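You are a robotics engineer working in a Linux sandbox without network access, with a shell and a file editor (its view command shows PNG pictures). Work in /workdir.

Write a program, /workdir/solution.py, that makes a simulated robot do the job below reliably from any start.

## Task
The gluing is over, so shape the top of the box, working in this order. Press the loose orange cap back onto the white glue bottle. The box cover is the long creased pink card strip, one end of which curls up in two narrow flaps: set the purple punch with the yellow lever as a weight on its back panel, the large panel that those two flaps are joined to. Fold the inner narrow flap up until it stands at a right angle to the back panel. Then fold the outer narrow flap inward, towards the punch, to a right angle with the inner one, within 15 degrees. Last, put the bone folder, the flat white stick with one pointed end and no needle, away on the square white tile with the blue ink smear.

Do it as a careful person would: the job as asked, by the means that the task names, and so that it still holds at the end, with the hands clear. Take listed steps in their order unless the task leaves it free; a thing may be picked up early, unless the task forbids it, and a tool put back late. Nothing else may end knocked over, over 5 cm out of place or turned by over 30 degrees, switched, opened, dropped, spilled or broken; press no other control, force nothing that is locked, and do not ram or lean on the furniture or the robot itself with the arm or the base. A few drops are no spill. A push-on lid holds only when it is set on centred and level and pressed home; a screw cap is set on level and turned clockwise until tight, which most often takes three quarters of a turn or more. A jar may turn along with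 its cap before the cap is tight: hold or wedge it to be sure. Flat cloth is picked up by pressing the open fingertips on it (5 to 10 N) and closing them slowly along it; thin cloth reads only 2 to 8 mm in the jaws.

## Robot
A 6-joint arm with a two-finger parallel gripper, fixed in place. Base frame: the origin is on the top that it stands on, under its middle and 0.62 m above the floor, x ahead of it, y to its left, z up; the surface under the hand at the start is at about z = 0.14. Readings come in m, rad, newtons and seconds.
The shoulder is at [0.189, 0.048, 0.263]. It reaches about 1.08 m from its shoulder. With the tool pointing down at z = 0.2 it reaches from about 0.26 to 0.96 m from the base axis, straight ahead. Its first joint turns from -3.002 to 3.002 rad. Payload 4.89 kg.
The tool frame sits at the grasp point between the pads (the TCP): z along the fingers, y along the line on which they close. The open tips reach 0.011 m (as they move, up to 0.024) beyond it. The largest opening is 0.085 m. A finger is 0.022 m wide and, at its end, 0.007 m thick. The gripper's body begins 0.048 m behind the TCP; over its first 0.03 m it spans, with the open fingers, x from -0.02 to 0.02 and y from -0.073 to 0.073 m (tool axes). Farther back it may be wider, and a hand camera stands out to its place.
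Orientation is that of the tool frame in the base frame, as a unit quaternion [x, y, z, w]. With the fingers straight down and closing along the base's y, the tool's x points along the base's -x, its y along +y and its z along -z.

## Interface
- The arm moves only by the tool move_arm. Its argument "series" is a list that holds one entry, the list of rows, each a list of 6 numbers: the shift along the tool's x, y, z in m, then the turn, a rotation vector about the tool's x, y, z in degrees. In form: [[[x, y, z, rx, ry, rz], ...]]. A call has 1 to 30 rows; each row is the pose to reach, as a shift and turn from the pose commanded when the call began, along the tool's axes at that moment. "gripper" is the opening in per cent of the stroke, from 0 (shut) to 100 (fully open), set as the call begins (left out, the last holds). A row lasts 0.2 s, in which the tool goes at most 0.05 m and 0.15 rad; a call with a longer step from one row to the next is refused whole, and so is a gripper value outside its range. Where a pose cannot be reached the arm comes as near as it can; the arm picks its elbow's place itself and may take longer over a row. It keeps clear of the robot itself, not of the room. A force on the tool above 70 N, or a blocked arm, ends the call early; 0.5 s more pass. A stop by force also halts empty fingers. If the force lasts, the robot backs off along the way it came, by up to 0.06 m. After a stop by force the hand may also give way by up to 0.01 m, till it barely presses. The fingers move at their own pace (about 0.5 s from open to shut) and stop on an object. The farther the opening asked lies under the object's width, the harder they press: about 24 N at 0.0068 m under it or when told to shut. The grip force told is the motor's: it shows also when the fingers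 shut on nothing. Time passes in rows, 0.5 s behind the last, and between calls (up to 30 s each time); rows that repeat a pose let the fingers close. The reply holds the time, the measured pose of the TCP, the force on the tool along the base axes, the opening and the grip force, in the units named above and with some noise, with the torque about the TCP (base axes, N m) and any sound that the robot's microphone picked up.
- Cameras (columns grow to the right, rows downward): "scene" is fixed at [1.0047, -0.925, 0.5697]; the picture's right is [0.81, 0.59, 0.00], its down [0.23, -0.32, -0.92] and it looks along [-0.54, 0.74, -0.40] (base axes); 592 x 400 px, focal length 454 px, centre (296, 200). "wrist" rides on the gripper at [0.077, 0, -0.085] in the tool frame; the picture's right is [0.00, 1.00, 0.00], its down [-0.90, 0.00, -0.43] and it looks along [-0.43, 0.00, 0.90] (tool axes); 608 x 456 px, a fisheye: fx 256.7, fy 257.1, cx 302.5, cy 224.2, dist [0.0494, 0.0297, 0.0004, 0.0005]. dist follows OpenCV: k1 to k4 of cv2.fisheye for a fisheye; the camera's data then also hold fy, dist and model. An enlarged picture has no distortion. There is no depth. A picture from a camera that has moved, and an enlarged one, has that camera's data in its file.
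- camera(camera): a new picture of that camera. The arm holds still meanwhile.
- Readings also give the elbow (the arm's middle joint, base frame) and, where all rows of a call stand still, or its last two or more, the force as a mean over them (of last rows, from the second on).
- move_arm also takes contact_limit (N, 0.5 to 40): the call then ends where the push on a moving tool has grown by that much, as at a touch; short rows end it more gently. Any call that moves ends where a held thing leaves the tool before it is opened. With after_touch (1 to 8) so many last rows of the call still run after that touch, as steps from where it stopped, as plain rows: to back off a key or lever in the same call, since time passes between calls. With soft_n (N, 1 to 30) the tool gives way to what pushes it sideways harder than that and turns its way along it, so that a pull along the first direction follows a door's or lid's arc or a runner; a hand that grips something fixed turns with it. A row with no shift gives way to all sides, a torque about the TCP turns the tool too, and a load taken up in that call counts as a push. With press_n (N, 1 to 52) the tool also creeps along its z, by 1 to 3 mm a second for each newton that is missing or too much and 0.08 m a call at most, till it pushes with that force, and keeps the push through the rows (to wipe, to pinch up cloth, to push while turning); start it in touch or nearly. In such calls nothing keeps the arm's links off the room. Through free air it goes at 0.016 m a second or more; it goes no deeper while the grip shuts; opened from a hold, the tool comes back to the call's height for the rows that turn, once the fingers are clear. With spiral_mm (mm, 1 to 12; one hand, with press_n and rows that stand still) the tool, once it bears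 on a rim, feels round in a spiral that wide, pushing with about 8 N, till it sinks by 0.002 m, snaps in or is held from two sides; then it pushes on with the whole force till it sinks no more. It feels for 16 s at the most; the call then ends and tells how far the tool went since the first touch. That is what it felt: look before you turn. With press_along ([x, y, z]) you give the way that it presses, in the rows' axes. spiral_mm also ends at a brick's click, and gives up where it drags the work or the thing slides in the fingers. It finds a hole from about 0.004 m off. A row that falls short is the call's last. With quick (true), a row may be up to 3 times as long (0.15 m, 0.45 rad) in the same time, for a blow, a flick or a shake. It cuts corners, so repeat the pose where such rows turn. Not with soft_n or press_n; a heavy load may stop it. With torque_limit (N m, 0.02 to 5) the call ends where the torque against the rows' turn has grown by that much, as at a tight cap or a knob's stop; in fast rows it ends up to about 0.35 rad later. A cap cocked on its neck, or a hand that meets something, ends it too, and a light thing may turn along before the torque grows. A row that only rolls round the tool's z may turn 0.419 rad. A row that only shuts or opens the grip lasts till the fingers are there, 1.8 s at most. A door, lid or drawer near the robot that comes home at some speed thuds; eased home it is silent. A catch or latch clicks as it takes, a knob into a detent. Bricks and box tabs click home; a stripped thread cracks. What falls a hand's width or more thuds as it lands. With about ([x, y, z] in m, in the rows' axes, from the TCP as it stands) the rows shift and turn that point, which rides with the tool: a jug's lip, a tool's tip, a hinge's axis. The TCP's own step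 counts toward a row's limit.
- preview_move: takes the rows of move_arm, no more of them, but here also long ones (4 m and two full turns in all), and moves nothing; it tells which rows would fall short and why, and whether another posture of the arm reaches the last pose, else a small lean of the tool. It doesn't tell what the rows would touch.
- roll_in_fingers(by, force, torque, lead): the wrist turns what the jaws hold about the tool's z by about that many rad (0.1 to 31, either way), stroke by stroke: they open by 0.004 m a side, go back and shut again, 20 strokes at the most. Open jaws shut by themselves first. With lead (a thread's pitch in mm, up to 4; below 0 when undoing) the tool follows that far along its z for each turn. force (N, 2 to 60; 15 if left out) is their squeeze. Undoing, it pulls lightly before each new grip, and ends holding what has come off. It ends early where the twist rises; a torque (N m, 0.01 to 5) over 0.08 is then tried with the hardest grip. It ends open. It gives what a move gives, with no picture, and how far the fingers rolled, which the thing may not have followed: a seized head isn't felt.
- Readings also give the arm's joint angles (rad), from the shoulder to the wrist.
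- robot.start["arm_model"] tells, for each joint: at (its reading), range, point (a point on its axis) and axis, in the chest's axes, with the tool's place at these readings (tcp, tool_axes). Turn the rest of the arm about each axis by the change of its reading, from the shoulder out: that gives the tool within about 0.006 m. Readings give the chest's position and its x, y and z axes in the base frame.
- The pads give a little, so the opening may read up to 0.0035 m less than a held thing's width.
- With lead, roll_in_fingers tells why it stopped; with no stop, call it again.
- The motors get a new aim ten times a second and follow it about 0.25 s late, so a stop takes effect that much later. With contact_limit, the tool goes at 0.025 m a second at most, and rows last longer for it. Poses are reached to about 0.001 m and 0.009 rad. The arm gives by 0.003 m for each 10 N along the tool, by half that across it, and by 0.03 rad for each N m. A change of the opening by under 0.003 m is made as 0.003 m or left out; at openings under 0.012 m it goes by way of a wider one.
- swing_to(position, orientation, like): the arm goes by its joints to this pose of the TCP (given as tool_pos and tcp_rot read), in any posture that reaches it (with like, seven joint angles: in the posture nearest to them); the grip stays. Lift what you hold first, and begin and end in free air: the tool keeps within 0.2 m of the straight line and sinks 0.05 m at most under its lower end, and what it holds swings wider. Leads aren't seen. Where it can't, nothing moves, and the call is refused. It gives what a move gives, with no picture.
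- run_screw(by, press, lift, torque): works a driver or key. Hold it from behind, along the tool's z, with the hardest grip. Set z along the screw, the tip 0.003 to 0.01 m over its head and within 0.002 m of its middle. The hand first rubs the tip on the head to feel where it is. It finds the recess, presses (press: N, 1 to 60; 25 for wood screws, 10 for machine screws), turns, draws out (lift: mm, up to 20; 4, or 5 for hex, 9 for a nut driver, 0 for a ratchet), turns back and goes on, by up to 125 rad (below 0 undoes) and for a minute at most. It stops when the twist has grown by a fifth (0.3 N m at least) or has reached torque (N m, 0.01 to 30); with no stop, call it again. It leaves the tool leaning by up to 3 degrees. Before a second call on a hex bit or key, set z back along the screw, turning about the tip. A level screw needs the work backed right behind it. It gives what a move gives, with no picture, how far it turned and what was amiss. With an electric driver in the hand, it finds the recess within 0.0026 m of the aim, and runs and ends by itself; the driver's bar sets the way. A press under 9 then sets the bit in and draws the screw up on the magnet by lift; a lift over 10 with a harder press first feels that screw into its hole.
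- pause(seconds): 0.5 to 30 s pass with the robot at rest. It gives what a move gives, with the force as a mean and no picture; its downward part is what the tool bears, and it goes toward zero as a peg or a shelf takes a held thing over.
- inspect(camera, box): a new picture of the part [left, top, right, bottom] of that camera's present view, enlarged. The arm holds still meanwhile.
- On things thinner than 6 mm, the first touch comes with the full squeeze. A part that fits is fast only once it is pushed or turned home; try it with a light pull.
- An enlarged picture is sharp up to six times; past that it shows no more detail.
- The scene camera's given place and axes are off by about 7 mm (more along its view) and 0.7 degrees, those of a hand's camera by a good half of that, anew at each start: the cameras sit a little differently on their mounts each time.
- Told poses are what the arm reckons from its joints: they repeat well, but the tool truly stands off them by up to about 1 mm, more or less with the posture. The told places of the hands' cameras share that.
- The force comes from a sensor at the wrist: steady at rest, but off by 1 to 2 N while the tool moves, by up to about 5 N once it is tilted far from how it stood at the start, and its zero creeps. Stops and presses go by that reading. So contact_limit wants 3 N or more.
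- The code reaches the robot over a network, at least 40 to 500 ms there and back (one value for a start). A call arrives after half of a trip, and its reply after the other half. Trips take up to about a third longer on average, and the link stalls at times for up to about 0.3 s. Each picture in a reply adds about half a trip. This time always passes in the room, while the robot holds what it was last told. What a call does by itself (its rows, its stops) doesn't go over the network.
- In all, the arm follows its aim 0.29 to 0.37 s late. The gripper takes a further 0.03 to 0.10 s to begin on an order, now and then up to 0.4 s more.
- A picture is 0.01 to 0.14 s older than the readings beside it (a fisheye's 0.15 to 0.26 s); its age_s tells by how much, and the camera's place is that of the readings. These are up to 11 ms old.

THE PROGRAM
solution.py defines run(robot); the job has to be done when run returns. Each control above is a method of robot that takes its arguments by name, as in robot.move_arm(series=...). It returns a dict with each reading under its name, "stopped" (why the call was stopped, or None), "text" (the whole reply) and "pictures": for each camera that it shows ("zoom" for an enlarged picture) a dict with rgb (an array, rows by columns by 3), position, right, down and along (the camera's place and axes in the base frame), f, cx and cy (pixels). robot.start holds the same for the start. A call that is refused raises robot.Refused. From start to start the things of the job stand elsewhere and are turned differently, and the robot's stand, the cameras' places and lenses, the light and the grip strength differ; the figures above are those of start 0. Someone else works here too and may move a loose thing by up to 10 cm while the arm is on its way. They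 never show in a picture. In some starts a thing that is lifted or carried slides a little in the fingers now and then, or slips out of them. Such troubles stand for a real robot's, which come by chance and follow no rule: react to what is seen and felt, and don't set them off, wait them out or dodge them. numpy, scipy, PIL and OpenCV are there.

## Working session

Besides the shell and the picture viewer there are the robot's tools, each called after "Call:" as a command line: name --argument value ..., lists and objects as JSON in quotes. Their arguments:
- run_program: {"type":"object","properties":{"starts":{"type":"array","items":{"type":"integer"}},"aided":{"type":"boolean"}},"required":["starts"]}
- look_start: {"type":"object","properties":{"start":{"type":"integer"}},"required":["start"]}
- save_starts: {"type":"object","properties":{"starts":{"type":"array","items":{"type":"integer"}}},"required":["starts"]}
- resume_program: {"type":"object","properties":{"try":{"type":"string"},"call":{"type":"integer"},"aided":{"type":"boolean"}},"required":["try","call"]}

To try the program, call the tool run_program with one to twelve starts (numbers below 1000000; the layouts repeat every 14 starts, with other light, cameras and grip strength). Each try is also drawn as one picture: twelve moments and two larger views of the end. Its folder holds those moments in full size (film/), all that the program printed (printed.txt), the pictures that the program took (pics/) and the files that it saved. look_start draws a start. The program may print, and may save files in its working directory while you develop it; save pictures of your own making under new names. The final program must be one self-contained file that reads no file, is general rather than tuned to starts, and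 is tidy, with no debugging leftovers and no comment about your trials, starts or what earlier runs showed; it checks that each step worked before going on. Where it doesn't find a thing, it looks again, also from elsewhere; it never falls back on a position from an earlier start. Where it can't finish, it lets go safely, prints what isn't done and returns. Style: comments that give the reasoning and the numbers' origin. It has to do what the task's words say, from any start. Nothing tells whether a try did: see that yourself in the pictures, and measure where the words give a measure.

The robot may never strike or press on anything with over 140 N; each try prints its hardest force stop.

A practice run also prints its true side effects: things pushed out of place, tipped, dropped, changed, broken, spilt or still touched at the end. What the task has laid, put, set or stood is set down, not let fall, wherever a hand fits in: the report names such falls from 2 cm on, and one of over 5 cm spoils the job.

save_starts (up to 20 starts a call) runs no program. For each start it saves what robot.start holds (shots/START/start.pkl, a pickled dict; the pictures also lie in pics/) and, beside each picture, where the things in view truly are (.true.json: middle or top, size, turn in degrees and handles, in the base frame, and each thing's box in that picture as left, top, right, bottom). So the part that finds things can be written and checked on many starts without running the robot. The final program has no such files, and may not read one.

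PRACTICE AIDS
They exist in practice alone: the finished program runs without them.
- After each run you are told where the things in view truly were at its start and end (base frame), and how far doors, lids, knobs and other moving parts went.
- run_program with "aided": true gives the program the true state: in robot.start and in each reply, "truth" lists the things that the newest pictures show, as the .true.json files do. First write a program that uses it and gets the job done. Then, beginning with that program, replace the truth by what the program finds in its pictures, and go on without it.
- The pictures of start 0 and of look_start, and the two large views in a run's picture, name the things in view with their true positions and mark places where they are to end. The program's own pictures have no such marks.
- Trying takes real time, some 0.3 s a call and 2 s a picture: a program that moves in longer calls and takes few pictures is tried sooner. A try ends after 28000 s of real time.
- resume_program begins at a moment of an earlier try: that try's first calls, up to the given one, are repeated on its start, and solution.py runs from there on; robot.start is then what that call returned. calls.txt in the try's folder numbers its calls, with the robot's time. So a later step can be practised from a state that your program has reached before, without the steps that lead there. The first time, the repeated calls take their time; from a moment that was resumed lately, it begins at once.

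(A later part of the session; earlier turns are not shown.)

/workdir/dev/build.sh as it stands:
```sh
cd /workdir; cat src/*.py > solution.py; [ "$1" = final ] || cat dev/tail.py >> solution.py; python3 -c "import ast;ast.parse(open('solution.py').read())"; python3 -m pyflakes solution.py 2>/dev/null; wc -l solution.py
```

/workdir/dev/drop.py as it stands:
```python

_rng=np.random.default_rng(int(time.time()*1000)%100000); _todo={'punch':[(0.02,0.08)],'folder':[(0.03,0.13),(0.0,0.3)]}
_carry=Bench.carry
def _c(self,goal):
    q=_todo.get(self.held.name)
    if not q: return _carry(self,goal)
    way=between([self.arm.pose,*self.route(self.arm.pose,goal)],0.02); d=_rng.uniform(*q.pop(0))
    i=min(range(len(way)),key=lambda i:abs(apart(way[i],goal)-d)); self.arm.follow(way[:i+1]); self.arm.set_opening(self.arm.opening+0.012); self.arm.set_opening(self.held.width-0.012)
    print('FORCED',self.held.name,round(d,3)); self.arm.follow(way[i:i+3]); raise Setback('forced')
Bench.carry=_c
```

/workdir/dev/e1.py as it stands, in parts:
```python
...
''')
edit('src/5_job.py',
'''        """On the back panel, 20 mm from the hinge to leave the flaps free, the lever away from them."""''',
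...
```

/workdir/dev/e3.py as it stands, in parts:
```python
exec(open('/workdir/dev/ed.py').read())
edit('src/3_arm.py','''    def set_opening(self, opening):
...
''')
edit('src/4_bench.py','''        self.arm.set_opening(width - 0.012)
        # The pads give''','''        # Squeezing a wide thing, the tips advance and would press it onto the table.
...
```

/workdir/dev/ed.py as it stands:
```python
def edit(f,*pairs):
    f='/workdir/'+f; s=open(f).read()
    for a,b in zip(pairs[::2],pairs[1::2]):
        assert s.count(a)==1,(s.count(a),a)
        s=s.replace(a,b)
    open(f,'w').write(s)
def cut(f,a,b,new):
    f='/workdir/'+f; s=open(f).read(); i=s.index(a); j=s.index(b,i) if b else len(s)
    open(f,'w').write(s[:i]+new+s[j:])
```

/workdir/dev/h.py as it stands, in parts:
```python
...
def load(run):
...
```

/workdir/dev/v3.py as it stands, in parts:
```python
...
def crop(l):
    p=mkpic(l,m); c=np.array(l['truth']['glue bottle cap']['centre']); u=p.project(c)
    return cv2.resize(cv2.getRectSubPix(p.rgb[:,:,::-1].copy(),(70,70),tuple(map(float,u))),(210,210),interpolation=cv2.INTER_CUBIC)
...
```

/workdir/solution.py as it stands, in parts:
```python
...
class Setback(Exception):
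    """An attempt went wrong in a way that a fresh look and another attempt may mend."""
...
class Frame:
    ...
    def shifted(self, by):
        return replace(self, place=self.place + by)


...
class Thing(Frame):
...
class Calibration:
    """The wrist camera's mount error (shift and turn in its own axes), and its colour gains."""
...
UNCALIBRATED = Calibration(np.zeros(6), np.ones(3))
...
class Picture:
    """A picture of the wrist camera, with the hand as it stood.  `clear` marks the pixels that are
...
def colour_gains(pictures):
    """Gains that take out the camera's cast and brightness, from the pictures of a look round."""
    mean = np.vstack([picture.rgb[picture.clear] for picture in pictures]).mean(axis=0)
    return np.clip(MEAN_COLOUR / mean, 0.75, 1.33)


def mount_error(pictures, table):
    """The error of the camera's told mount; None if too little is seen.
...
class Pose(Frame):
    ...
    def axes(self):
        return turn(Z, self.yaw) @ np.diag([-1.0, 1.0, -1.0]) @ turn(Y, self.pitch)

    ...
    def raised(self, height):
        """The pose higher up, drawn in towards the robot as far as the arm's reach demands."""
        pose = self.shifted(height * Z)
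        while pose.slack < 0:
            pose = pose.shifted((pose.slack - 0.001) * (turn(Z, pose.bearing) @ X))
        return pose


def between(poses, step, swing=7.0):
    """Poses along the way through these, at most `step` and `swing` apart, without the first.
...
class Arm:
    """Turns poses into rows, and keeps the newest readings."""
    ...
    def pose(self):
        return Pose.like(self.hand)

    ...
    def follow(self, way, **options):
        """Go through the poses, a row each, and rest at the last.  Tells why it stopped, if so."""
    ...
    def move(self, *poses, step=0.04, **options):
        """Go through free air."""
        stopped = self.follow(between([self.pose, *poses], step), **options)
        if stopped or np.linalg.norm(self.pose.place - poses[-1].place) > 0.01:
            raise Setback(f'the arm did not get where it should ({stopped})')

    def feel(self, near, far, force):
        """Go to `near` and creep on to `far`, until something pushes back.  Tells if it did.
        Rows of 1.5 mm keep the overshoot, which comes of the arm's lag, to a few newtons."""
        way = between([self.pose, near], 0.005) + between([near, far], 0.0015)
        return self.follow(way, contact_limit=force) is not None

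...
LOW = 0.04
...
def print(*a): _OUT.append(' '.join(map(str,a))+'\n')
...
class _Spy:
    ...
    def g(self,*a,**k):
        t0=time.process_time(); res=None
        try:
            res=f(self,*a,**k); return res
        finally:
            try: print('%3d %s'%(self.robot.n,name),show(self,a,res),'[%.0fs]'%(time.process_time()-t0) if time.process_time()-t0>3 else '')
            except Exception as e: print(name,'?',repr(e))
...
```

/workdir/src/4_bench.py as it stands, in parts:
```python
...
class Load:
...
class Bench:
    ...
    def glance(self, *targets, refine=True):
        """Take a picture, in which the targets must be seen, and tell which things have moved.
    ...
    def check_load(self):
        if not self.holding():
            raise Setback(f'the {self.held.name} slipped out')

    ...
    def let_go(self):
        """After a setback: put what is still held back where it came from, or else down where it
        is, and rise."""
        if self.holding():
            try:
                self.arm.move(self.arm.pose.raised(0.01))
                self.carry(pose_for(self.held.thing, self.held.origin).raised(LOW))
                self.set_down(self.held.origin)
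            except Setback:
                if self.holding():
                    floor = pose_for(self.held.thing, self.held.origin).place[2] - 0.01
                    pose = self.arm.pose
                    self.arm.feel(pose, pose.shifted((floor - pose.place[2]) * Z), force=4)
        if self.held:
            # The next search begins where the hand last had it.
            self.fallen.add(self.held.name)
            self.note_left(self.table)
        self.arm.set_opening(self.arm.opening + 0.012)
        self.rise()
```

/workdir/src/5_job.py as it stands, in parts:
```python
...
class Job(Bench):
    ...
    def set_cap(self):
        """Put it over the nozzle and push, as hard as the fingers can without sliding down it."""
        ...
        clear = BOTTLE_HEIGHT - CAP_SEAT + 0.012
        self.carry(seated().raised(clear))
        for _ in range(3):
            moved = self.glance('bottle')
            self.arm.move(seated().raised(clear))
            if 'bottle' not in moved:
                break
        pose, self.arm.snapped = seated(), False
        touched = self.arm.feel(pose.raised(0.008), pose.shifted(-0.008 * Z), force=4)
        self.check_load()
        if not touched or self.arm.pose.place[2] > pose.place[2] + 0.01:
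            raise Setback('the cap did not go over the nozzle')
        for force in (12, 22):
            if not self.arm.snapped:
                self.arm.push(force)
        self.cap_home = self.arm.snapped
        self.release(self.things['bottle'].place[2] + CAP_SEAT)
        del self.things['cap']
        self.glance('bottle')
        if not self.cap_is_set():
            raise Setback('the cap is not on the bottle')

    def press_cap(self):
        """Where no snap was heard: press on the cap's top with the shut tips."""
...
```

View /workdir/dev/a.png

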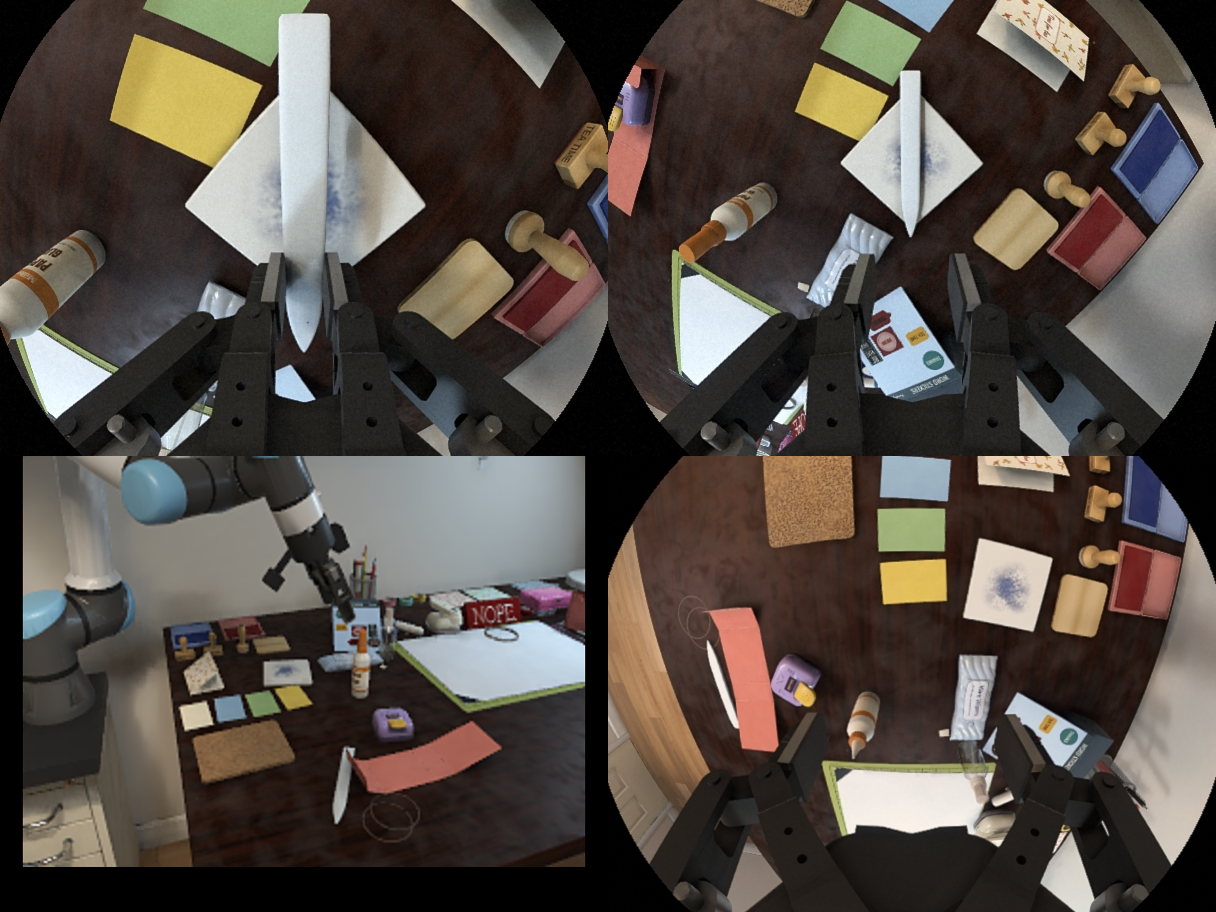

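Call:
run_program --starts '[42]' --aided true

```text
start 42: the program ran to its end; ended at 119 s after 43 calls; force stops 0; side effects: none; picture: runs/024_start42/film.png
truly, at the start (base frame, m): glue bottle middle [0.727, -0.264, 0.206], turned 100.0 degrees; corner punch middle [0.685, -0.376, 0.155], turned -34.0 degrees; box cover back panel top [0.65, -0.47, 0.141], turned 90.0 degrees; box top flap middle [0.588, -0.47, 0.147], turned to 21.9 degrees (shut 90.0, open 0.0); flowered closing flap middle [0.569, -0.47, 0.166], turned to 57.0 degrees (shut 90.0, open 0.0); bone folder middle [0.707, -0.532, 0.143], turned -177.0 degrees; ink mixing tile middle [0.547, -0.067, 0.144], turned -98.0 degrees; cork piercing mat middle [0.41, -0.335, 0.143], turned 2.0 degrees; gift card blank middle [0.343, -0.2, 0.14], turned 2.0 degrees
truly, at the end (base frame, m): glue bottle middle [0.727, -0.264, 0.206], turned 100.0 degrees; corner punch middle [0.685, -0.376, 0.155], turned -34.0 degrees; box cover back panel top [0.65, -0.47, 0.141], turned 90.0 degrees; box top flap middle [0.588, -0.47, 0.147], turned to 21.9 degrees (shut 90.0, open 0.0); flowered closing flap middle [0.569, -0.47, 0.166], turned to 57.0 degrees (shut 90.0, open 0.0); bone folder middle [0.707, -0.532, 0.143], turned -177.0 degrees; ink mixing tile middle [0.547, -0.067, 0.144], turned -98.0 degrees; glue bottle cap middle [0.727, -0.264, 0.262], turned 5.0 degrees; corner punch lever middle [0.7, -0.353, 0.174], turned to -0.0 degrees (shut 0.0, open 30.0); spray bottle cap middle [0.822, -0.094, 0.246], turned 150.0 degrees; spray button middle [0.822, -0.094, 0.248], slid to -0.0 (shut 0.0, open 0.006); paper scrap middle [0.788, -0.141, 0.141], its own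 corners [[0.782, -0.15, 0.143], [0.796, -0.148, 0.141], [0.794, -0.132, 0.142], [0.78, -0.134, 0.141]], 100% lying open; wet wipe pack middle [0.722, -0.102, 0.15]; small spray bottle middle [0.822, -0.094, 0.191], turned 150.0 degrees; gift card blank middle [0.547, -0.196, 0.14], turned 4.0 degrees; box front flap middle [0.775, -0.47, 0.157], turned to 12.0 degrees (shut 90.0, open 0.0)
truly, parts that move: box top flap turns from 90 (shut) to 0 (open) degrees: 21.9 at the start, 21.9 to 21.9 on the way, 21.9 at the end; flowered closing flap turns from 90 (shut) to 0 (open) degrees: 57 at the start, 57 to 57 on the way, 57 at the end; spray button slides from 0 (shut) to 6 (open) mm: -0 at the start, -0 to -0 on the way, -0 at the end; corner punch lever turns from 0 (shut) to 30 (open) degrees: -0 at the start, -0 to -0 on the way, -0 at the end; box front flap turns from 90 (shut) to 0 (open) degrees: 12 at the start, 12 to 12 on the way, 12 at the end; box bottom flap turns from 90 (shut) to 0 (open) degrees: 5.4 at the start, 5.4 to 5.4 on the way, 5.4 at the end
  0 __init__ None 
 13 survey bottle(0.4 0.3 -0.9 y0) punch(0.7 0.4 -0.7 y0) card(0.9 0.2 -0.9 y0 21.1/21.9 55.0/57.0) tile(-0.1 0.5 -1.2 y0) folder(0.3 -0.2 -0.4 y-0) cap(0.4 0.0 -0.9 y0) table 0.1391 [37s]
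 15 glance moved [] cap(0.2 0.1 -0.9 y-0) 
 17 glance moved [] cap(0.8 0.5 -0.9 y-0) 
 19 feel False above far by 0.5 
   feel [ 0.8008 -0.3495  0.1739] [ 0.8008 -0.3495  0.1739] [0.8011, -0.3499, 0.1744] [-0.6, -1.2, 0.0] None [('glue bottle', [0.727, -0.264, 0.206], 0), ('glue bottle cap', [0.8, -0.35, 0.155], 0)] None
 20 close_on cap [0.801, -0.3497, 0.1746] y-3 p-0 w0.0168  
 22 carry [0.7273, -0.2633, 0.3184] y-3 p-0 
 23 glance moved [] bottle(0.8 0.5 -0.9 y-0) 
 25 feel True above far by 8.7 
   feel [ 0.728  -0.2635  0.2896] [ 0.728  -0.2635  0.2736] [0.7285, -0.2639, 0.2823] [0.4, -0.4, 0.5] stopped in row 14: the force on the tool changed by as much as was asked; the commanded pose now lies on the row's line, as far along as the tool got [('glue bottle', [0.727, -0.264, 0.206], 0), ('glue bottle cap', [0.727, -0.264, 0.263], 0)] [0.0004 0.     0.0355]
 32 glance moved [] bottle(1.0 0.6 -0.9 y0) 
 34 glance moved [] bottle(0.9 0.5 -0.9 y-0) 
 36 glance moved [] bottle(1.0 0.2 -0.9 y0) 
 38 feel True above far by 7.8 
   feel [ 0.728  -0.2638  0.3077] [ 0.728  -0.2638  0.2937] [0.7286, -0.2639, 0.3015] [-0.6, -0.2, 0.3] stopped in row 14: the force on the tool changed by as much as was asked; the commanded pose now lies on the row's line, as far along as the tool got [('glue bottle', [0.727, -0.264, 0.206], 0), ('glue bottle cap', [0.727, -0.264, 0.263], 0)] None
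    40 heard: snap 114.7
 43 glance moved [] bottle(1.0 0.4 -0.9 y0)
```

```bash
cd /workdir && cp dev/final_v1.py solution.py && cat >> solution.py <<'EOF'

def run(robot):
    def show(t,r): print(t,r['time_s'],r['tool_pos'],r['ft_force'],r['gripper_width'],r['gripper_force'],r['stopped'],[(t['name'],t['centre'],t.get('tilt')) for t in r.get('truth',[]) if 'glue' in t['name']])
    show('start',robot.start); print(robot.start['text'][:900])
    r=robot.pause(seconds=0.5); show('pause',r)
    r=robot.camera(camera='wrist'); print([(t['name'],t['centre'],t.get('tilt')) for t in r.get('truth',[]) if 'glue' in t['name']])
EOF
```

```text
(no output)
```

Call:
resume_program --try "runs/023_start42" --call 25 --aided true

```text
start 42: the program ran to its end; ended at 87 s after 2 calls; force stops 0; side effects: glue bottle/cap is still touched; picture: runs/025_start42/film.png
truly, at the start (base frame, m): glue bottle middle [0.727, -0.264, 0.206], turned 100.0 degrees; corner punch middle [0.685, -0.376, 0.155], turned -34.0 degrees; box cover back panel top [0.65, -0.47, 0.141], turned 90.0 degrees; box top flap middle [0.588, -0.47, 0.147], turned to 21.9 degrees (shut 90.0, open 0.0); flowered closing flap middle [0.569, -0.47, 0.166], turned to 57.0 degrees (shut 90.0, open 0.0); bone folder middle [0.707, -0.532, 0.143], turned -177.0 degrees; ink mixing tile middle [0.547, -0.067, 0.144], turned -98.0 degrees; cork piercing mat middle [0.41, -0.335, 0.143], turned 2.0 degrees; gift card blank middle [0.343, -0.2, 0.14], turned 2.0 degrees
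truly, at the end (base frame, m): glue bottle middle [0.727, -0.264, 0.206], turned 100.0 degrees; corner punch middle [0.685, -0.376, 0.155], turned -34.0 degrees; box cover back panel top [0.65, -0.47, 0.141], turned 90.0 degrees; box top flap middle [0.588, -0.47, 0.147], turned to 21.9 degrees (shut 90.0, open 0.0); flowered closing flap middle [0.569, -0.47, 0.166], turned to 57.0 degrees (shut 90.0, open 0.0); bone folder middle [0.707, -0.532, 0.143], turned -177.0 degrees; ink mixing tile middle [0.547, -0.067, 0.144], turned -98.0 degrees; glue bottle cap middle [0.727, -0.263, 0.266], turned 2.0 degrees; corner punch lever middle [0.7, -0.353, 0.174], turned to -0.0 degrees (shut 0.0, open 30.0); paper scrap middle [0.788, -0.141, 0.141], its own corners [[0.782, -0.15, 0.143], [0.796, -0.148, 0.141], [0.794, -0.132, 0.142], [0.78, -0.134, 0.141]], 100% lying open; spray bottle cap middle [0.822, -0.094, 0.246], turned 150.0 degrees; spray button middle [0.822, -0.094, 0.248], slid to -0.0 (shut 0.0, open 0.006); wet wipe pack middle [0.722, -0.102, 0.15]; small spray bottle middle [0.822, -0.094, 0.191], turned 150.0 degrees; gift card blank middle [0.547, -0.196, 0.14], turned 4.0 degrees; box front flap middle [0.775, -0.47, 0.157], turned to 12.0 degrees (shut 90.0, open 0.0)
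truly, parts that move: box top flap turns from 90 (shut) to 0 (open) degrees: 21.9 at the start, 21.9 to 21.9 on the way, 21.9 at the end; flowered closing flap turns from 90 (shut) to 0 (open) degrees: 57 at the start, 57 to 57 on the way, 57 at the end; spray button slides from 0 (shut) to 6 (open) mm: -0 at the start, -0 to -0 on the way, -0 at the end; corner punch lever turns from 0 (shut) to 30 (open) degrees: -0 at the start, -0 to -0 on the way, -0 at the end; box front flap turns from 90 (shut) to 0 (open) degrees: 12 at the start, 12 to 12 on the way, 12 at the end; box bottom flap turns from 90 (shut) to 0 (open) degrees: 5.4 at the start, 5.4 to 5.4 on the way, 5.4 at the end
start 85.3 [0.7272, -0.2635, 0.2738] [-0.2, -1.0, -0.1] 0.0164 42.9 None [('glue bottle', [0.727, -0.264, 0.206], 0), ('glue bottle cap', [0.727, -0.263, 0.266], 1)]
time_s: 85.3
tool_pos: [0.7272, -0.2635, 0.2738]
tcp_rot: [-0.015, 1.0, -0.001, 0.003]
ft_force: [-0.2, -1.0, -0.1]
torque: [0.16, -0.01, 0.01]
gripper_width: 0.0164
gripper_force: 42.9
joint angles: [-0.564, 0.562, 0.0, 1.288, 1.855, 1.569, -0.593]
elbow: [0.255, -0.1149, 0.6229]
joints allow a turn about the tool's z of: [3.665, -2.443]
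chest position: [0.0, 0.0001, 0.2629]
chest axes: [[1.0, 0.0, 0.0], [0.0, 1.0, 0.0], [0.0, 0.0, 1.0]]
pause 86.6 [0.7272, -0.2635, 0.2738] [-0.3, -1.0, -0.3] 0.0164 42.6 None [('glue bottle', [0.727, -0.264, 0.206], 0), ('glue bottle cap', [0.727, -0.263, 0.266], 1)]
[('glue bottle', [0.727, -0.264, 0.206], 0), ('glue bottle cap', [0.727, -0.263, 0.266], 1)]
```

```bash
cd /workdir && cp dev/final_v1.py solution.py && cat >> solution.py <<'EOF'

def run(robot):
    def show(t,r): print(t,r['time_s'],r['tool_pos'],r['ft_force'],r['gripper_width'],r['gripper_force'],(r['stopped'] or '')[:20],[(t['centre'],t.get('tilt')) for t in r.get('truth',[]) if 'glue bottle cap' in t['name']])
    show('start',robot.start); arm=Arm(robot); p=arm.pose
    for z in (0.305,0.299,0.295,0.291,0.288,0.285,0.282,0.279,0.276,0.2738):
        arm.follow(between([arm.pose,replace(p,place=np.r_[p.place[:2],z])],0.005 if z>0.29 else 0.0015),contact_limit=4); show(z,arm.readings)
EOF
python3 - <<'EOF'
from PIL import Image
ims=[Image.open(f'/workdir/runs/{r}_start42/pics/{n}_wrist.png').crop((150,120,454,380)).resize((608,520)) for r,n in (('023','029'),('024','029'))]
W=Image.new('RGB',(1216,520))
for i,m in enumerate(ims): W.paste(m,(608*i,0))
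W.save('/workdir/dev/a.png')
EOF
```

```text
(no output)
```

Call:
resume_program --try "runs/023_start42" --call 24 --aided true

```text
start 42: the program ran to its end; ended at 96 s after 10 calls; force stops 0; side effects: glue bottle/cap is still touched; picture: runs/026_start42/film.png
truly, at the start (base frame, m): glue bottle middle [0.727, -0.264, 0.206], turned 100.0 degrees; corner punch middle [0.685, -0.376, 0.155], turned -34.0 degrees; box cover back panel top [0.65, -0.47, 0.141], turned 90.0 degrees; box top flap middle [0.588, -0.47, 0.147], turned to 21.9 degrees (shut 90.0, open 0.0); flowered closing flap middle [0.569, -0.47, 0.166], turned to 57.0 degrees (shut 90.0, open 0.0); bone folder middle [0.707, -0.532, 0.143], turned -177.0 degrees; ink mixing tile middle [0.547, -0.067, 0.144], turned -98.0 degrees; cork piercing mat middle [0.41, -0.335, 0.143], turned 2.0 degrees; gift card blank middle [0.343, -0.2, 0.14], turned 2.0 degrees
truly, at the end (base frame, m): glue bottle middle [0.727, -0.264, 0.206], turned 100.0 degrees; corner punch middle [0.685, -0.376, 0.155], turned -34.0 degrees; box cover back panel top [0.65, -0.47, 0.141], turned 90.0 degrees; box top flap middle [0.588, -0.47, 0.147], turned to 21.9 degrees (shut 90.0, open 0.0); flowered closing flap middle [0.569, -0.47, 0.166], turned to 57.0 degrees (shut 90.0, open 0.0); bone folder middle [0.707, -0.532, 0.143], turned -177.0 degrees; ink mixing tile middle [0.547, -0.067, 0.144], turned -98.0 degrees; glue bottle cap middle [0.728, -0.263, 0.266], turned 2.0 degrees; corner punch lever middle [0.7, -0.353, 0.174], turned to -0.0 degrees (shut 0.0, open 30.0); paper scrap middle [0.788, -0.141, 0.141], its own corners [[0.782, -0.15, 0.143], [0.796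, -0.148, 0.141], [0.794, -0.132, 0.142], [0.78, -0.134, 0.141]], 100% lying open; spray bottle cap middle [0.822, -0.094, 0.246], turned 150.0 degrees; spray button middle [0.822, -0.094, 0.248], slid to -0.0 (shut 0.0, open 0.006); wet wipe pack middle [0.722, -0.102, 0.15]; small spray bottle middle [0.822, -0.094, 0.191], turned 150.0 degrees; gift card blank middle [0.547, -0.196, 0.14], turned 4.0 degrees; box front flap middle [0.775, -0.47, 0.157], turned to 12.0 degrees (shut 90.0, open 0.0)
truly, parts that move: box top flap turns from 90 (shut) to 0 (open) degrees: 21.9 at the start, 21.9 to 21.9 on the way, 21.9 at the end; flowered closing flap turns from 90 (shut) to 0 (open) degrees: 57 at the start, 57 to 57 on the way, 57 at the end; spray button slides from 0 (shut) to 6 (open) mm: -0 at the start, -0 to -0 on the way, -0 at the end; corner punch lever turns from 0 (shut) to 30 (open) degrees: -0 at the start, -0 to -0 on the way, -0 at the end; box front flap turns from 90 (shut) to 0 (open) degrees: 12 at the start, 12 to 12 on the way, 12 at the end; box bottom flap turns from 90 (shut) to 0 (open) degrees: 5.4 at the start, 5.4 to 5.4 on the way, 5.4 at the end
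start 80.7 [0.7284, -0.2635, 0.3191] [-0.2, -0.4, -0.3] 0.0164 42.9  [([0.729, -0.263, 0.311], 1)]
0.305 82.4 [0.7284, -0.2634, 0.3046] [-0.3, -0.4, 0.2] 0.0164 43.2  [([0.729, -0.263, 0.297], 1)]
0.299 84.0 [0.7285, -0.2631, 0.2995] [-0.5, -0.8, -0.1] 0.0164 42.5  [([0.729, -0.263, 0.292], 1)]
0.295 85.3 [0.7277, -0.264, 0.2947] [-0.3, -1.0, -0.5] 0.0164 42.5  [([0.728, -0.264, 0.287], 2)]
0.291 86.6 [0.7284, -0.2631, 0.2916] [0.4, -1.0, -0.5] 0.0164 43.2  [([0.729, -0.263, 0.284], 1)]
0.288 88.3 [0.729, -0.2633, 0.2877] [-0.1, -0.8, 0.3] 0.0164 42.7  [([0.729, -0.263, 0.28], 1)]
0.285 89.8 [0.7276, -0.2638, 0.2852] [0.0, -0.4, -0.3] 0.0164 42.7  [([0.728, -0.264, 0.278], 1)]
0.282 91.6 [0.7291, -0.2638, 0.2822] [-0.1, -1.8, -0.7] 0.0164 42.7  [([0.729, -0.264, 0.274], 2)]
0.279 93.3 [0.7282, -0.2632, 0.2785] [-0.7, -0.7, -0.3] 0.0164 43.2  [([0.728, -0.263, 0.271], 1)]
0.276 94.8 [0.7291, -0.2637, 0.2762] [-0.5, -0.5, 0.7] 0.0164 42.6  [([0.729, -0.264, 0.269], 1)]
0.2738 96.3 [0.7278, -0.263, 0.2741] [-0.6, -0.8, 0.2] 0.0164 42.6  [([0.728, -0.263, 0.266], 1)]
```

View /workdir/dev/a.png

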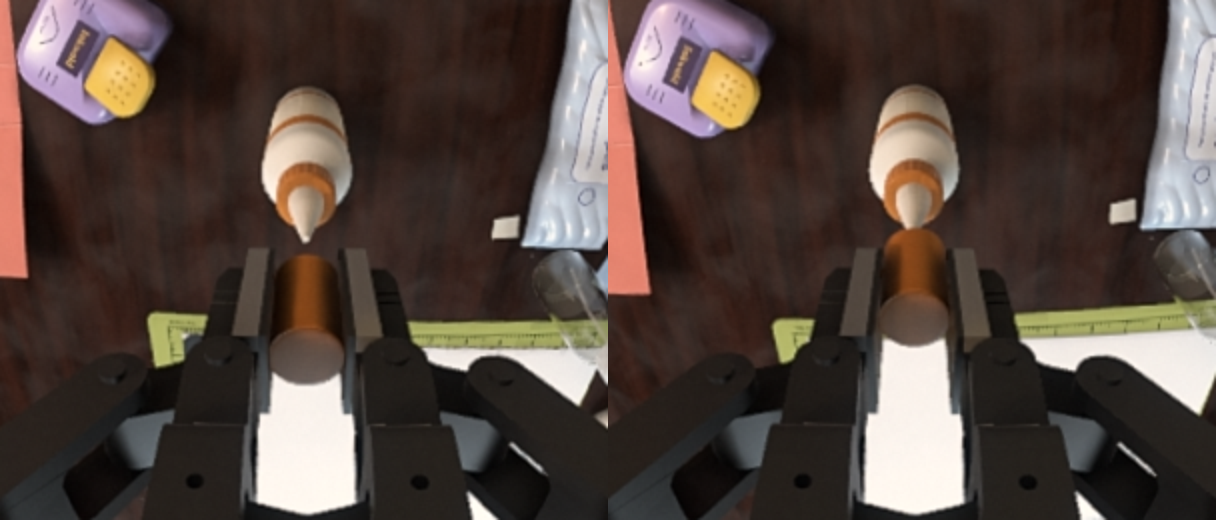

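```bash
cd /workdir && cp dev/final_v1.py solution.py && cat >> solution.py <<'EOF'

def run(robot):
    def show(t,r): print(t,r['time_s'],r['tool_pos'],r['ft_force'],r['gripper_width'],r['gripper_force'],(r['stopped'] or '')[:20],[(t['centre'],t.get('tilt')) for t in r.get('truth',[]) if 'glue bottle cap' in t['name']])
    show('start',robot.start); arm=Arm(robot)
    show('pause',robot.pause(seconds=0.5)); show('cam',dict(robot.start,**robot.camera(camera='wrist')))
    arm.move(arm.pose.raised(LOW), step=0.01); show('lift',arm.readings)
    show('pause',robot.pause(seconds=2))
EOF
```

```text
(no output)
```

Call:
resume_program --try "runs/023_start42" --call 20 --aided true

```text
start 42: the program ran to its end; ended at 79 s after 4 calls; force stops 0; side effects: glue bottle/cap is still touched; picture: runs/027_start42/film.png
truly, at the start (base frame, m): glue bottle middle [0.727, -0.264, 0.206], turned 100.0 degrees; corner punch middle [0.685, -0.376, 0.155], turned -34.0 degrees; box cover back panel top [0.65, -0.47, 0.141], turned 90.0 degrees; box top flap middle [0.588, -0.47, 0.147], turned to 21.9 degrees (shut 90.0, open 0.0); flowered closing flap middle [0.569, -0.47, 0.166], turned to 57.0 degrees (shut 90.0, open 0.0); bone folder middle [0.707, -0.532, 0.143], turned -177.0 degrees; ink mixing tile middle [0.547, -0.067, 0.144], turned -98.0 degrees; cork piercing mat middle [0.41, -0.335, 0.143], turned 2.0 degrees; gift card blank middle [0.343, -0.2, 0.14], turned 2.0 degrees
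truly, at the end (base frame, m): glue bottle middle [0.727, -0.264, 0.206], turned 100.0 degrees; corner punch middle [0.685, -0.376, 0.155], turned -34.0 degrees; box cover back panel top [0.65, -0.47, 0.141], turned 90.0 degrees; box top flap middle [0.588, -0.47, 0.147], turned to 21.9 degrees (shut 90.0, open 0.0); flowered closing flap middle [0.569, -0.47, 0.166], turned to 57.0 degrees (shut 90.0, open 0.0); bone folder middle [0.707, -0.532, 0.143], turned -177.0 degrees; ink mixing tile middle [0.547, -0.067, 0.144], turned -98.0 degrees; glue bottle cap middle [0.8, -0.349, 0.195], turned 0.0 degrees; corner punch lever middle [0.7, -0.353, 0.174], turned to -0.0 degrees (shut 0.0, open 30.0); box front flap middle [0.775, -0.47, 0.157], turned to 12.0 degrees (shut 90.0, open 0.0); box bottom flap middle [0.713, -0.47, 0.142], turned to 5.4 degrees (shut 90.0, open 0.0); box cover middle [0.65, -0.47, 0.14], turned 90.0 degrees; paper scrap middle [0.788, -0.141, 0.141], its own corners [[0.782, -0.15, 0.143], [0.796, -0.148, 0.141], [0.794, -0.132, 0.142], [0.78, -0.134, 0.141]], 100% lying open; spray button middle [0.822, -0.094, 0.248], slid to -0.0 (shut 0.0, open 0.006); spray bottle cap middle [0.822, -0.094, 0.246], turned 150.0 degrees; small spray bottle middle [0.822, -0.094, 0.191], turned 150.0 degrees
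truly, parts that move: box top flap turns from 90 (shut) to 0 (open) degrees: 21.9 at the start, 21.9 to 21.9 on the way, 21.9 at the end; flowered closing flap turns from 90 (shut) to 0 (open) degrees: 57 at the start, 57 to 57 on the way, 57 at the end; spray button slides from 0 (shut) to 6 (open) mm: -0 at the start, -0 to -0 on the way, -0 at the end; corner punch lever turns from 0 (shut) to 30 (open) degrees: -0 at the start, -0 to -0 on the way, -0 at the end; box front flap turns from 90 (shut) to 0 (open) degrees: 12 at the start, 12 to 12 on the way, 12 at the end; box bottom flap turns from 90 (shut) to 0 (open) degrees: 5.4 at the start, 5.4 to 5.4 on the way, 5.4 at the end
start 72.3 [0.8004, -0.349, 0.1749] [0.0, -0.7, -0.3] 0.0168 42.4  [([0.8, -0.349, 0.155], 1)]
pause 73.6 [0.8004, -0.349, 0.1749] [0.3, -0.9, -0.3] 0.0168 43.2  [([0.8, -0.349, 0.155], 1)]
cam 72.3 [0.8004, -0.349, 0.1749] [0.0, -0.7, -0.3] 0.0168 42.4  [([0.8, -0.349, 0.155], 1)]
lift 76.2 [0.8004, -0.3489, 0.2151] [-0.4, -0.3, -0.5] 0.0168 42.9  [([0.8, -0.349, 0.195], 0)]
pause 78.9 [0.8004, -0.3489, 0.2149] [-0.5, -0.3, -0.3] 0.0168 42.6  [([0.8, -0.349, 0.195], 0)]
```

```bash
cd /workdir && cat > dev/e4.py <<'EOF'
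exec(open('/workdir/dev/ed.py').read())
edit('src/5_job.py','''        touched = self.arm.feel(pose.raised(0.008), pose.shifted(-0.008 * Z), force=4)
        self.check_load()
        if not touched or self.arm.pose.place[2] > pose.place[2] + 0.01:
            raise Setback('the cap did not go over the nozzle')
''','''        touched = self.arm.feel(pose.raised(0.008), pose.shifted(-0.008 * Z), force=4)
        if not touched and 'bottle' not in self.glance('bottle', refine=False):
            # The cap may have slid up between the pads, by as much as the 12.5 mm that stood out.
            touched = self.arm.feel(self.arm.pose, pose.shifted(-0.02 * Z), force=4)
        self.check_load()
        if not touched or self.arm.pose.place[2] > pose.place[2] + 0.01:
            raise Setback('the cap did not go over the nozzle')
''')
edit('src/4_bench.py','''self.held.origin).place[2] - 0.01
''','''self.held.origin).place[2] - 0.02
''')
EOF
python3 dev/e4.py; sh dev/build.sh; cat dev/h.py | head -40; python3 - <<'EOF'
exec(open('/workdir/dev/h.py').read())
L=pickle.load(open('/workdir/runs/024_start42/log.pkl','rb'))[:6]
def P(e,c):
    t=e['tool']; return Picture(e['pic'],Thing('hand',np.array(t['tool_pos']),Rotation.from_quat(t['tcp_rot']).as_matrix()),0.085,c)
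ps=[P(e,UNCALIBRATED) for e in L]; m=mount_error(ps,0.14); g=colour_gains(ps)
open('/workdir/dev/cal42.txt','w').write('_CAL=Calibration(np.array(%s),np.array(%s))\n'%(m.tolist(),g.tolist()))
EOF
cat dev/cal42.txt >> solution.py; cat >> solution.py <<'EOF'
def run(robot):
    j=Job(_Spy(robot)); j.calibration=_CAL; j.table=0.1391
    j.things={'bottle':Thing('bottle',np.array([0.7278,-0.2635,0.1391]))}
    h=j.arm.hand; cap=Thing('cap',np.array([0.8008,-0.3495,0.1391]))
    j.held=Load('cap',Thing('cap',np.array([0.0004,0,0.0355]),h.axes.T),cap,0.0168)
    j.cap_grip=lambda:1; j.pick=lambda *a:None; j.carry=lambda g:j.arm.move(g); j.things['cap']=cap.shifted(0.5*X)
    try:
        j.set_cap(); print('home',j.cap_home)
        if not j.cap_home: j.press_cap(); print('home',j.cap_home)
    except Exception: print(traceback.format_exc())
    _print(''.join(_OUT))
EOF
```

```text
1628 solution.py
exec(open('dev/common.py').read())
import os, collections
def load(run):
    log=pickle.load(open(f'runs/{run}/log.pkl','rb'))
    if 'tag' in log[0]:
        T={}
        for l in log: T.update(l['truth'])
        log=[dict(l,n=i,truth=T) for i,l in enumerate(log) if l['tag']=='survey' or l['tag'].startswith('near')]
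    f=f'runs/{run}/mount.npy'
    P=[mkpic(l,UNCALIBRATED) for l in log[:6]]
    if not os.path.exists(f): np.save(f,mount_error(P,0.14))
    return log,Calibration(np.load(f),colour_gains(P) if not os.environ.get('NOWB') else np.ones(3))
def truths(T):
    th={n:true_thing(T,n) for n in NAMES}; th={n:t for n,t in th.items() if t is not None}
    if 'cap' in th and th['cap'].place[2]>0.24 and 'bottle' in th and apart(th['cap'],th['bottle'])<0.004 and th['cap'].place[2]<0.25:
        del th['cap']; th['bottle']=replace(th['bottle'],shape='capped bottle')
    if 'card' in th and np.isnan(th['card'].creases).any(): del th['card']
    return th
```

Call:
resume_program --try "runs/023_start42" --call 24 --aided true

```text
start 42: the program ran to its end; ended at 121 s after 21 calls; force stops 0; side effects: none; picture: runs/028_start42/film.png
truly, at the start (base frame, m): glue bottle middle [0.727, -0.264, 0.206], turned 100.0 degrees; corner punch middle [0.685, -0.376, 0.155], turned -34.0 degrees; box cover back panel top [0.65, -0.47, 0.141], turned 90.0 degrees; box top flap middle [0.588, -0.47, 0.147], turned to 21.9 degrees (shut 90.0, open 0.0); flowered closing flap middle [0.569, -0.47, 0.166], turned to 57.0 degrees (shut 90.0, open 0.0); bone folder middle [0.707, -0.532, 0.143], turned -177.0 degrees; ink mixing tile middle [0.547, -0.067, 0.144], turned -98.0 degrees; cork piercing mat middle [0.41, -0.335, 0.143], turned 2.0 degrees; gift card blank middle [0.343, -0.2, 0.14], turned 2.0 degrees
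truly, at the end (base frame, m): glue bottle middle [0.73, -0.263, 0.206], turned 101.0 degrees; corner punch middle [0.685, -0.376, 0.155], turned -34.0 degrees; box cover back panel top [0.65, -0.47, 0.141], turned 90.0 degrees; box top flap middle [0.588, -0.47, 0.147], turned to 21.9 degrees (shut 90.0, open 0.0); flowered closing flap middle [0.569, -0.47, 0.166], turned to 57.0 degrees (shut 90.0, open 0.0); bone folder middle [0.707, -0.532, 0.143], turned -177.0 degrees; ink mixing tile middle [0.547, -0.067, 0.144], turned -98.0 degrees; glue bottle cap middle [0.73, -0.263, 0.262], turned -1.0 degrees; corner punch lever middle [0.7, -0.353, 0.174], turned to -0.0 degrees (shut 0.0, open 30.0); spray bottle cap middle [0.822, -0.094, 0.246], turned 150.0 degrees; spray button middle [0.822, -0.094, 0.248], slid to -0.0 (shut 0.0, open 0.006); paper scrap middle [0.788, -0.141, 0.141], its own corners [[0.782, -0.15, 0.143], [0.796, -0.148, 0.141], [0.794, -0.132, 0.142], [0.78, -0.134, 0.141]], 100% lying open; wet wipe pack middle [0.722, -0.102, 0.15]; small spray bottle middle [0.822, -0.094, 0.191], turned 150.0 degrees; gift card blank middle [0.547, -0.196, 0.14], turned 4.0 degrees; box front flap middle [0.775, -0.47, 0.157], turned to 12.0 degrees (shut 90.0, open 0.0)
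truly, parts that move: box top flap turns from 90 (shut) to 0 (open) degrees: 21.9 at the start, 21.9 to 21.9 on the way, 21.9 at the end; flowered closing flap turns from 90 (shut) to 0 (open) degrees: 57 at the start, 57 to 57 on the way, 57 at the end; corner punch lever turns from 0 (shut) to 30 (open) degrees: -0 at the start, -0 to -0 on the way, -0 at the end; spray button slides from 0 (shut) to 6 (open) mm: -0 at the start, -0 to -0 on the way, -0 at the end; box front flap turns from 90 (shut) to 0 (open) degrees: 12 at the start, 12 to 12 on the way, 12 at the end
  0 __init__ None 
  2 glance moved [] bottle(0.9 0.6 -0.9 y-0) 
  4 feel False above far by 0.4 
  5 glance moved [] bottle(0.9 0.6 -0.9 y-0) 
  6 feel True above far by 8.9 
 12 glance moved [] bottle(0.8 0.3 -0.9 y-0) 
home False
 14 glance moved [] bottle(0.7 0.1 -0.9 y-0) 
 16 glance moved [] bottle(0.2 -0.1 -0.9 y-0) 
 18 feel True above far by 7.8 
    19 heard: snap 117.6
 21 glance moved [] bottle(0.8 0.1 -0.9 y-0) 
home True
```

```bash
cd /workdir && sh dev/build.sh && sed -e "s/_todo={.*}/_todo={'punch':[(0.0,0.06)],'folder':[(0.03,0.10)]}/" dev/drop.py >> solution.py && tail -9 solution.py | head -2
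```

```text
1628 solution.py
_rng=np.random.default_rng(int(time.time()*1000)%100000); _todo={'punch':[(0.0,0.06)],'folder':[(0.03,0.10)]}
_carry=Bench.carry
```

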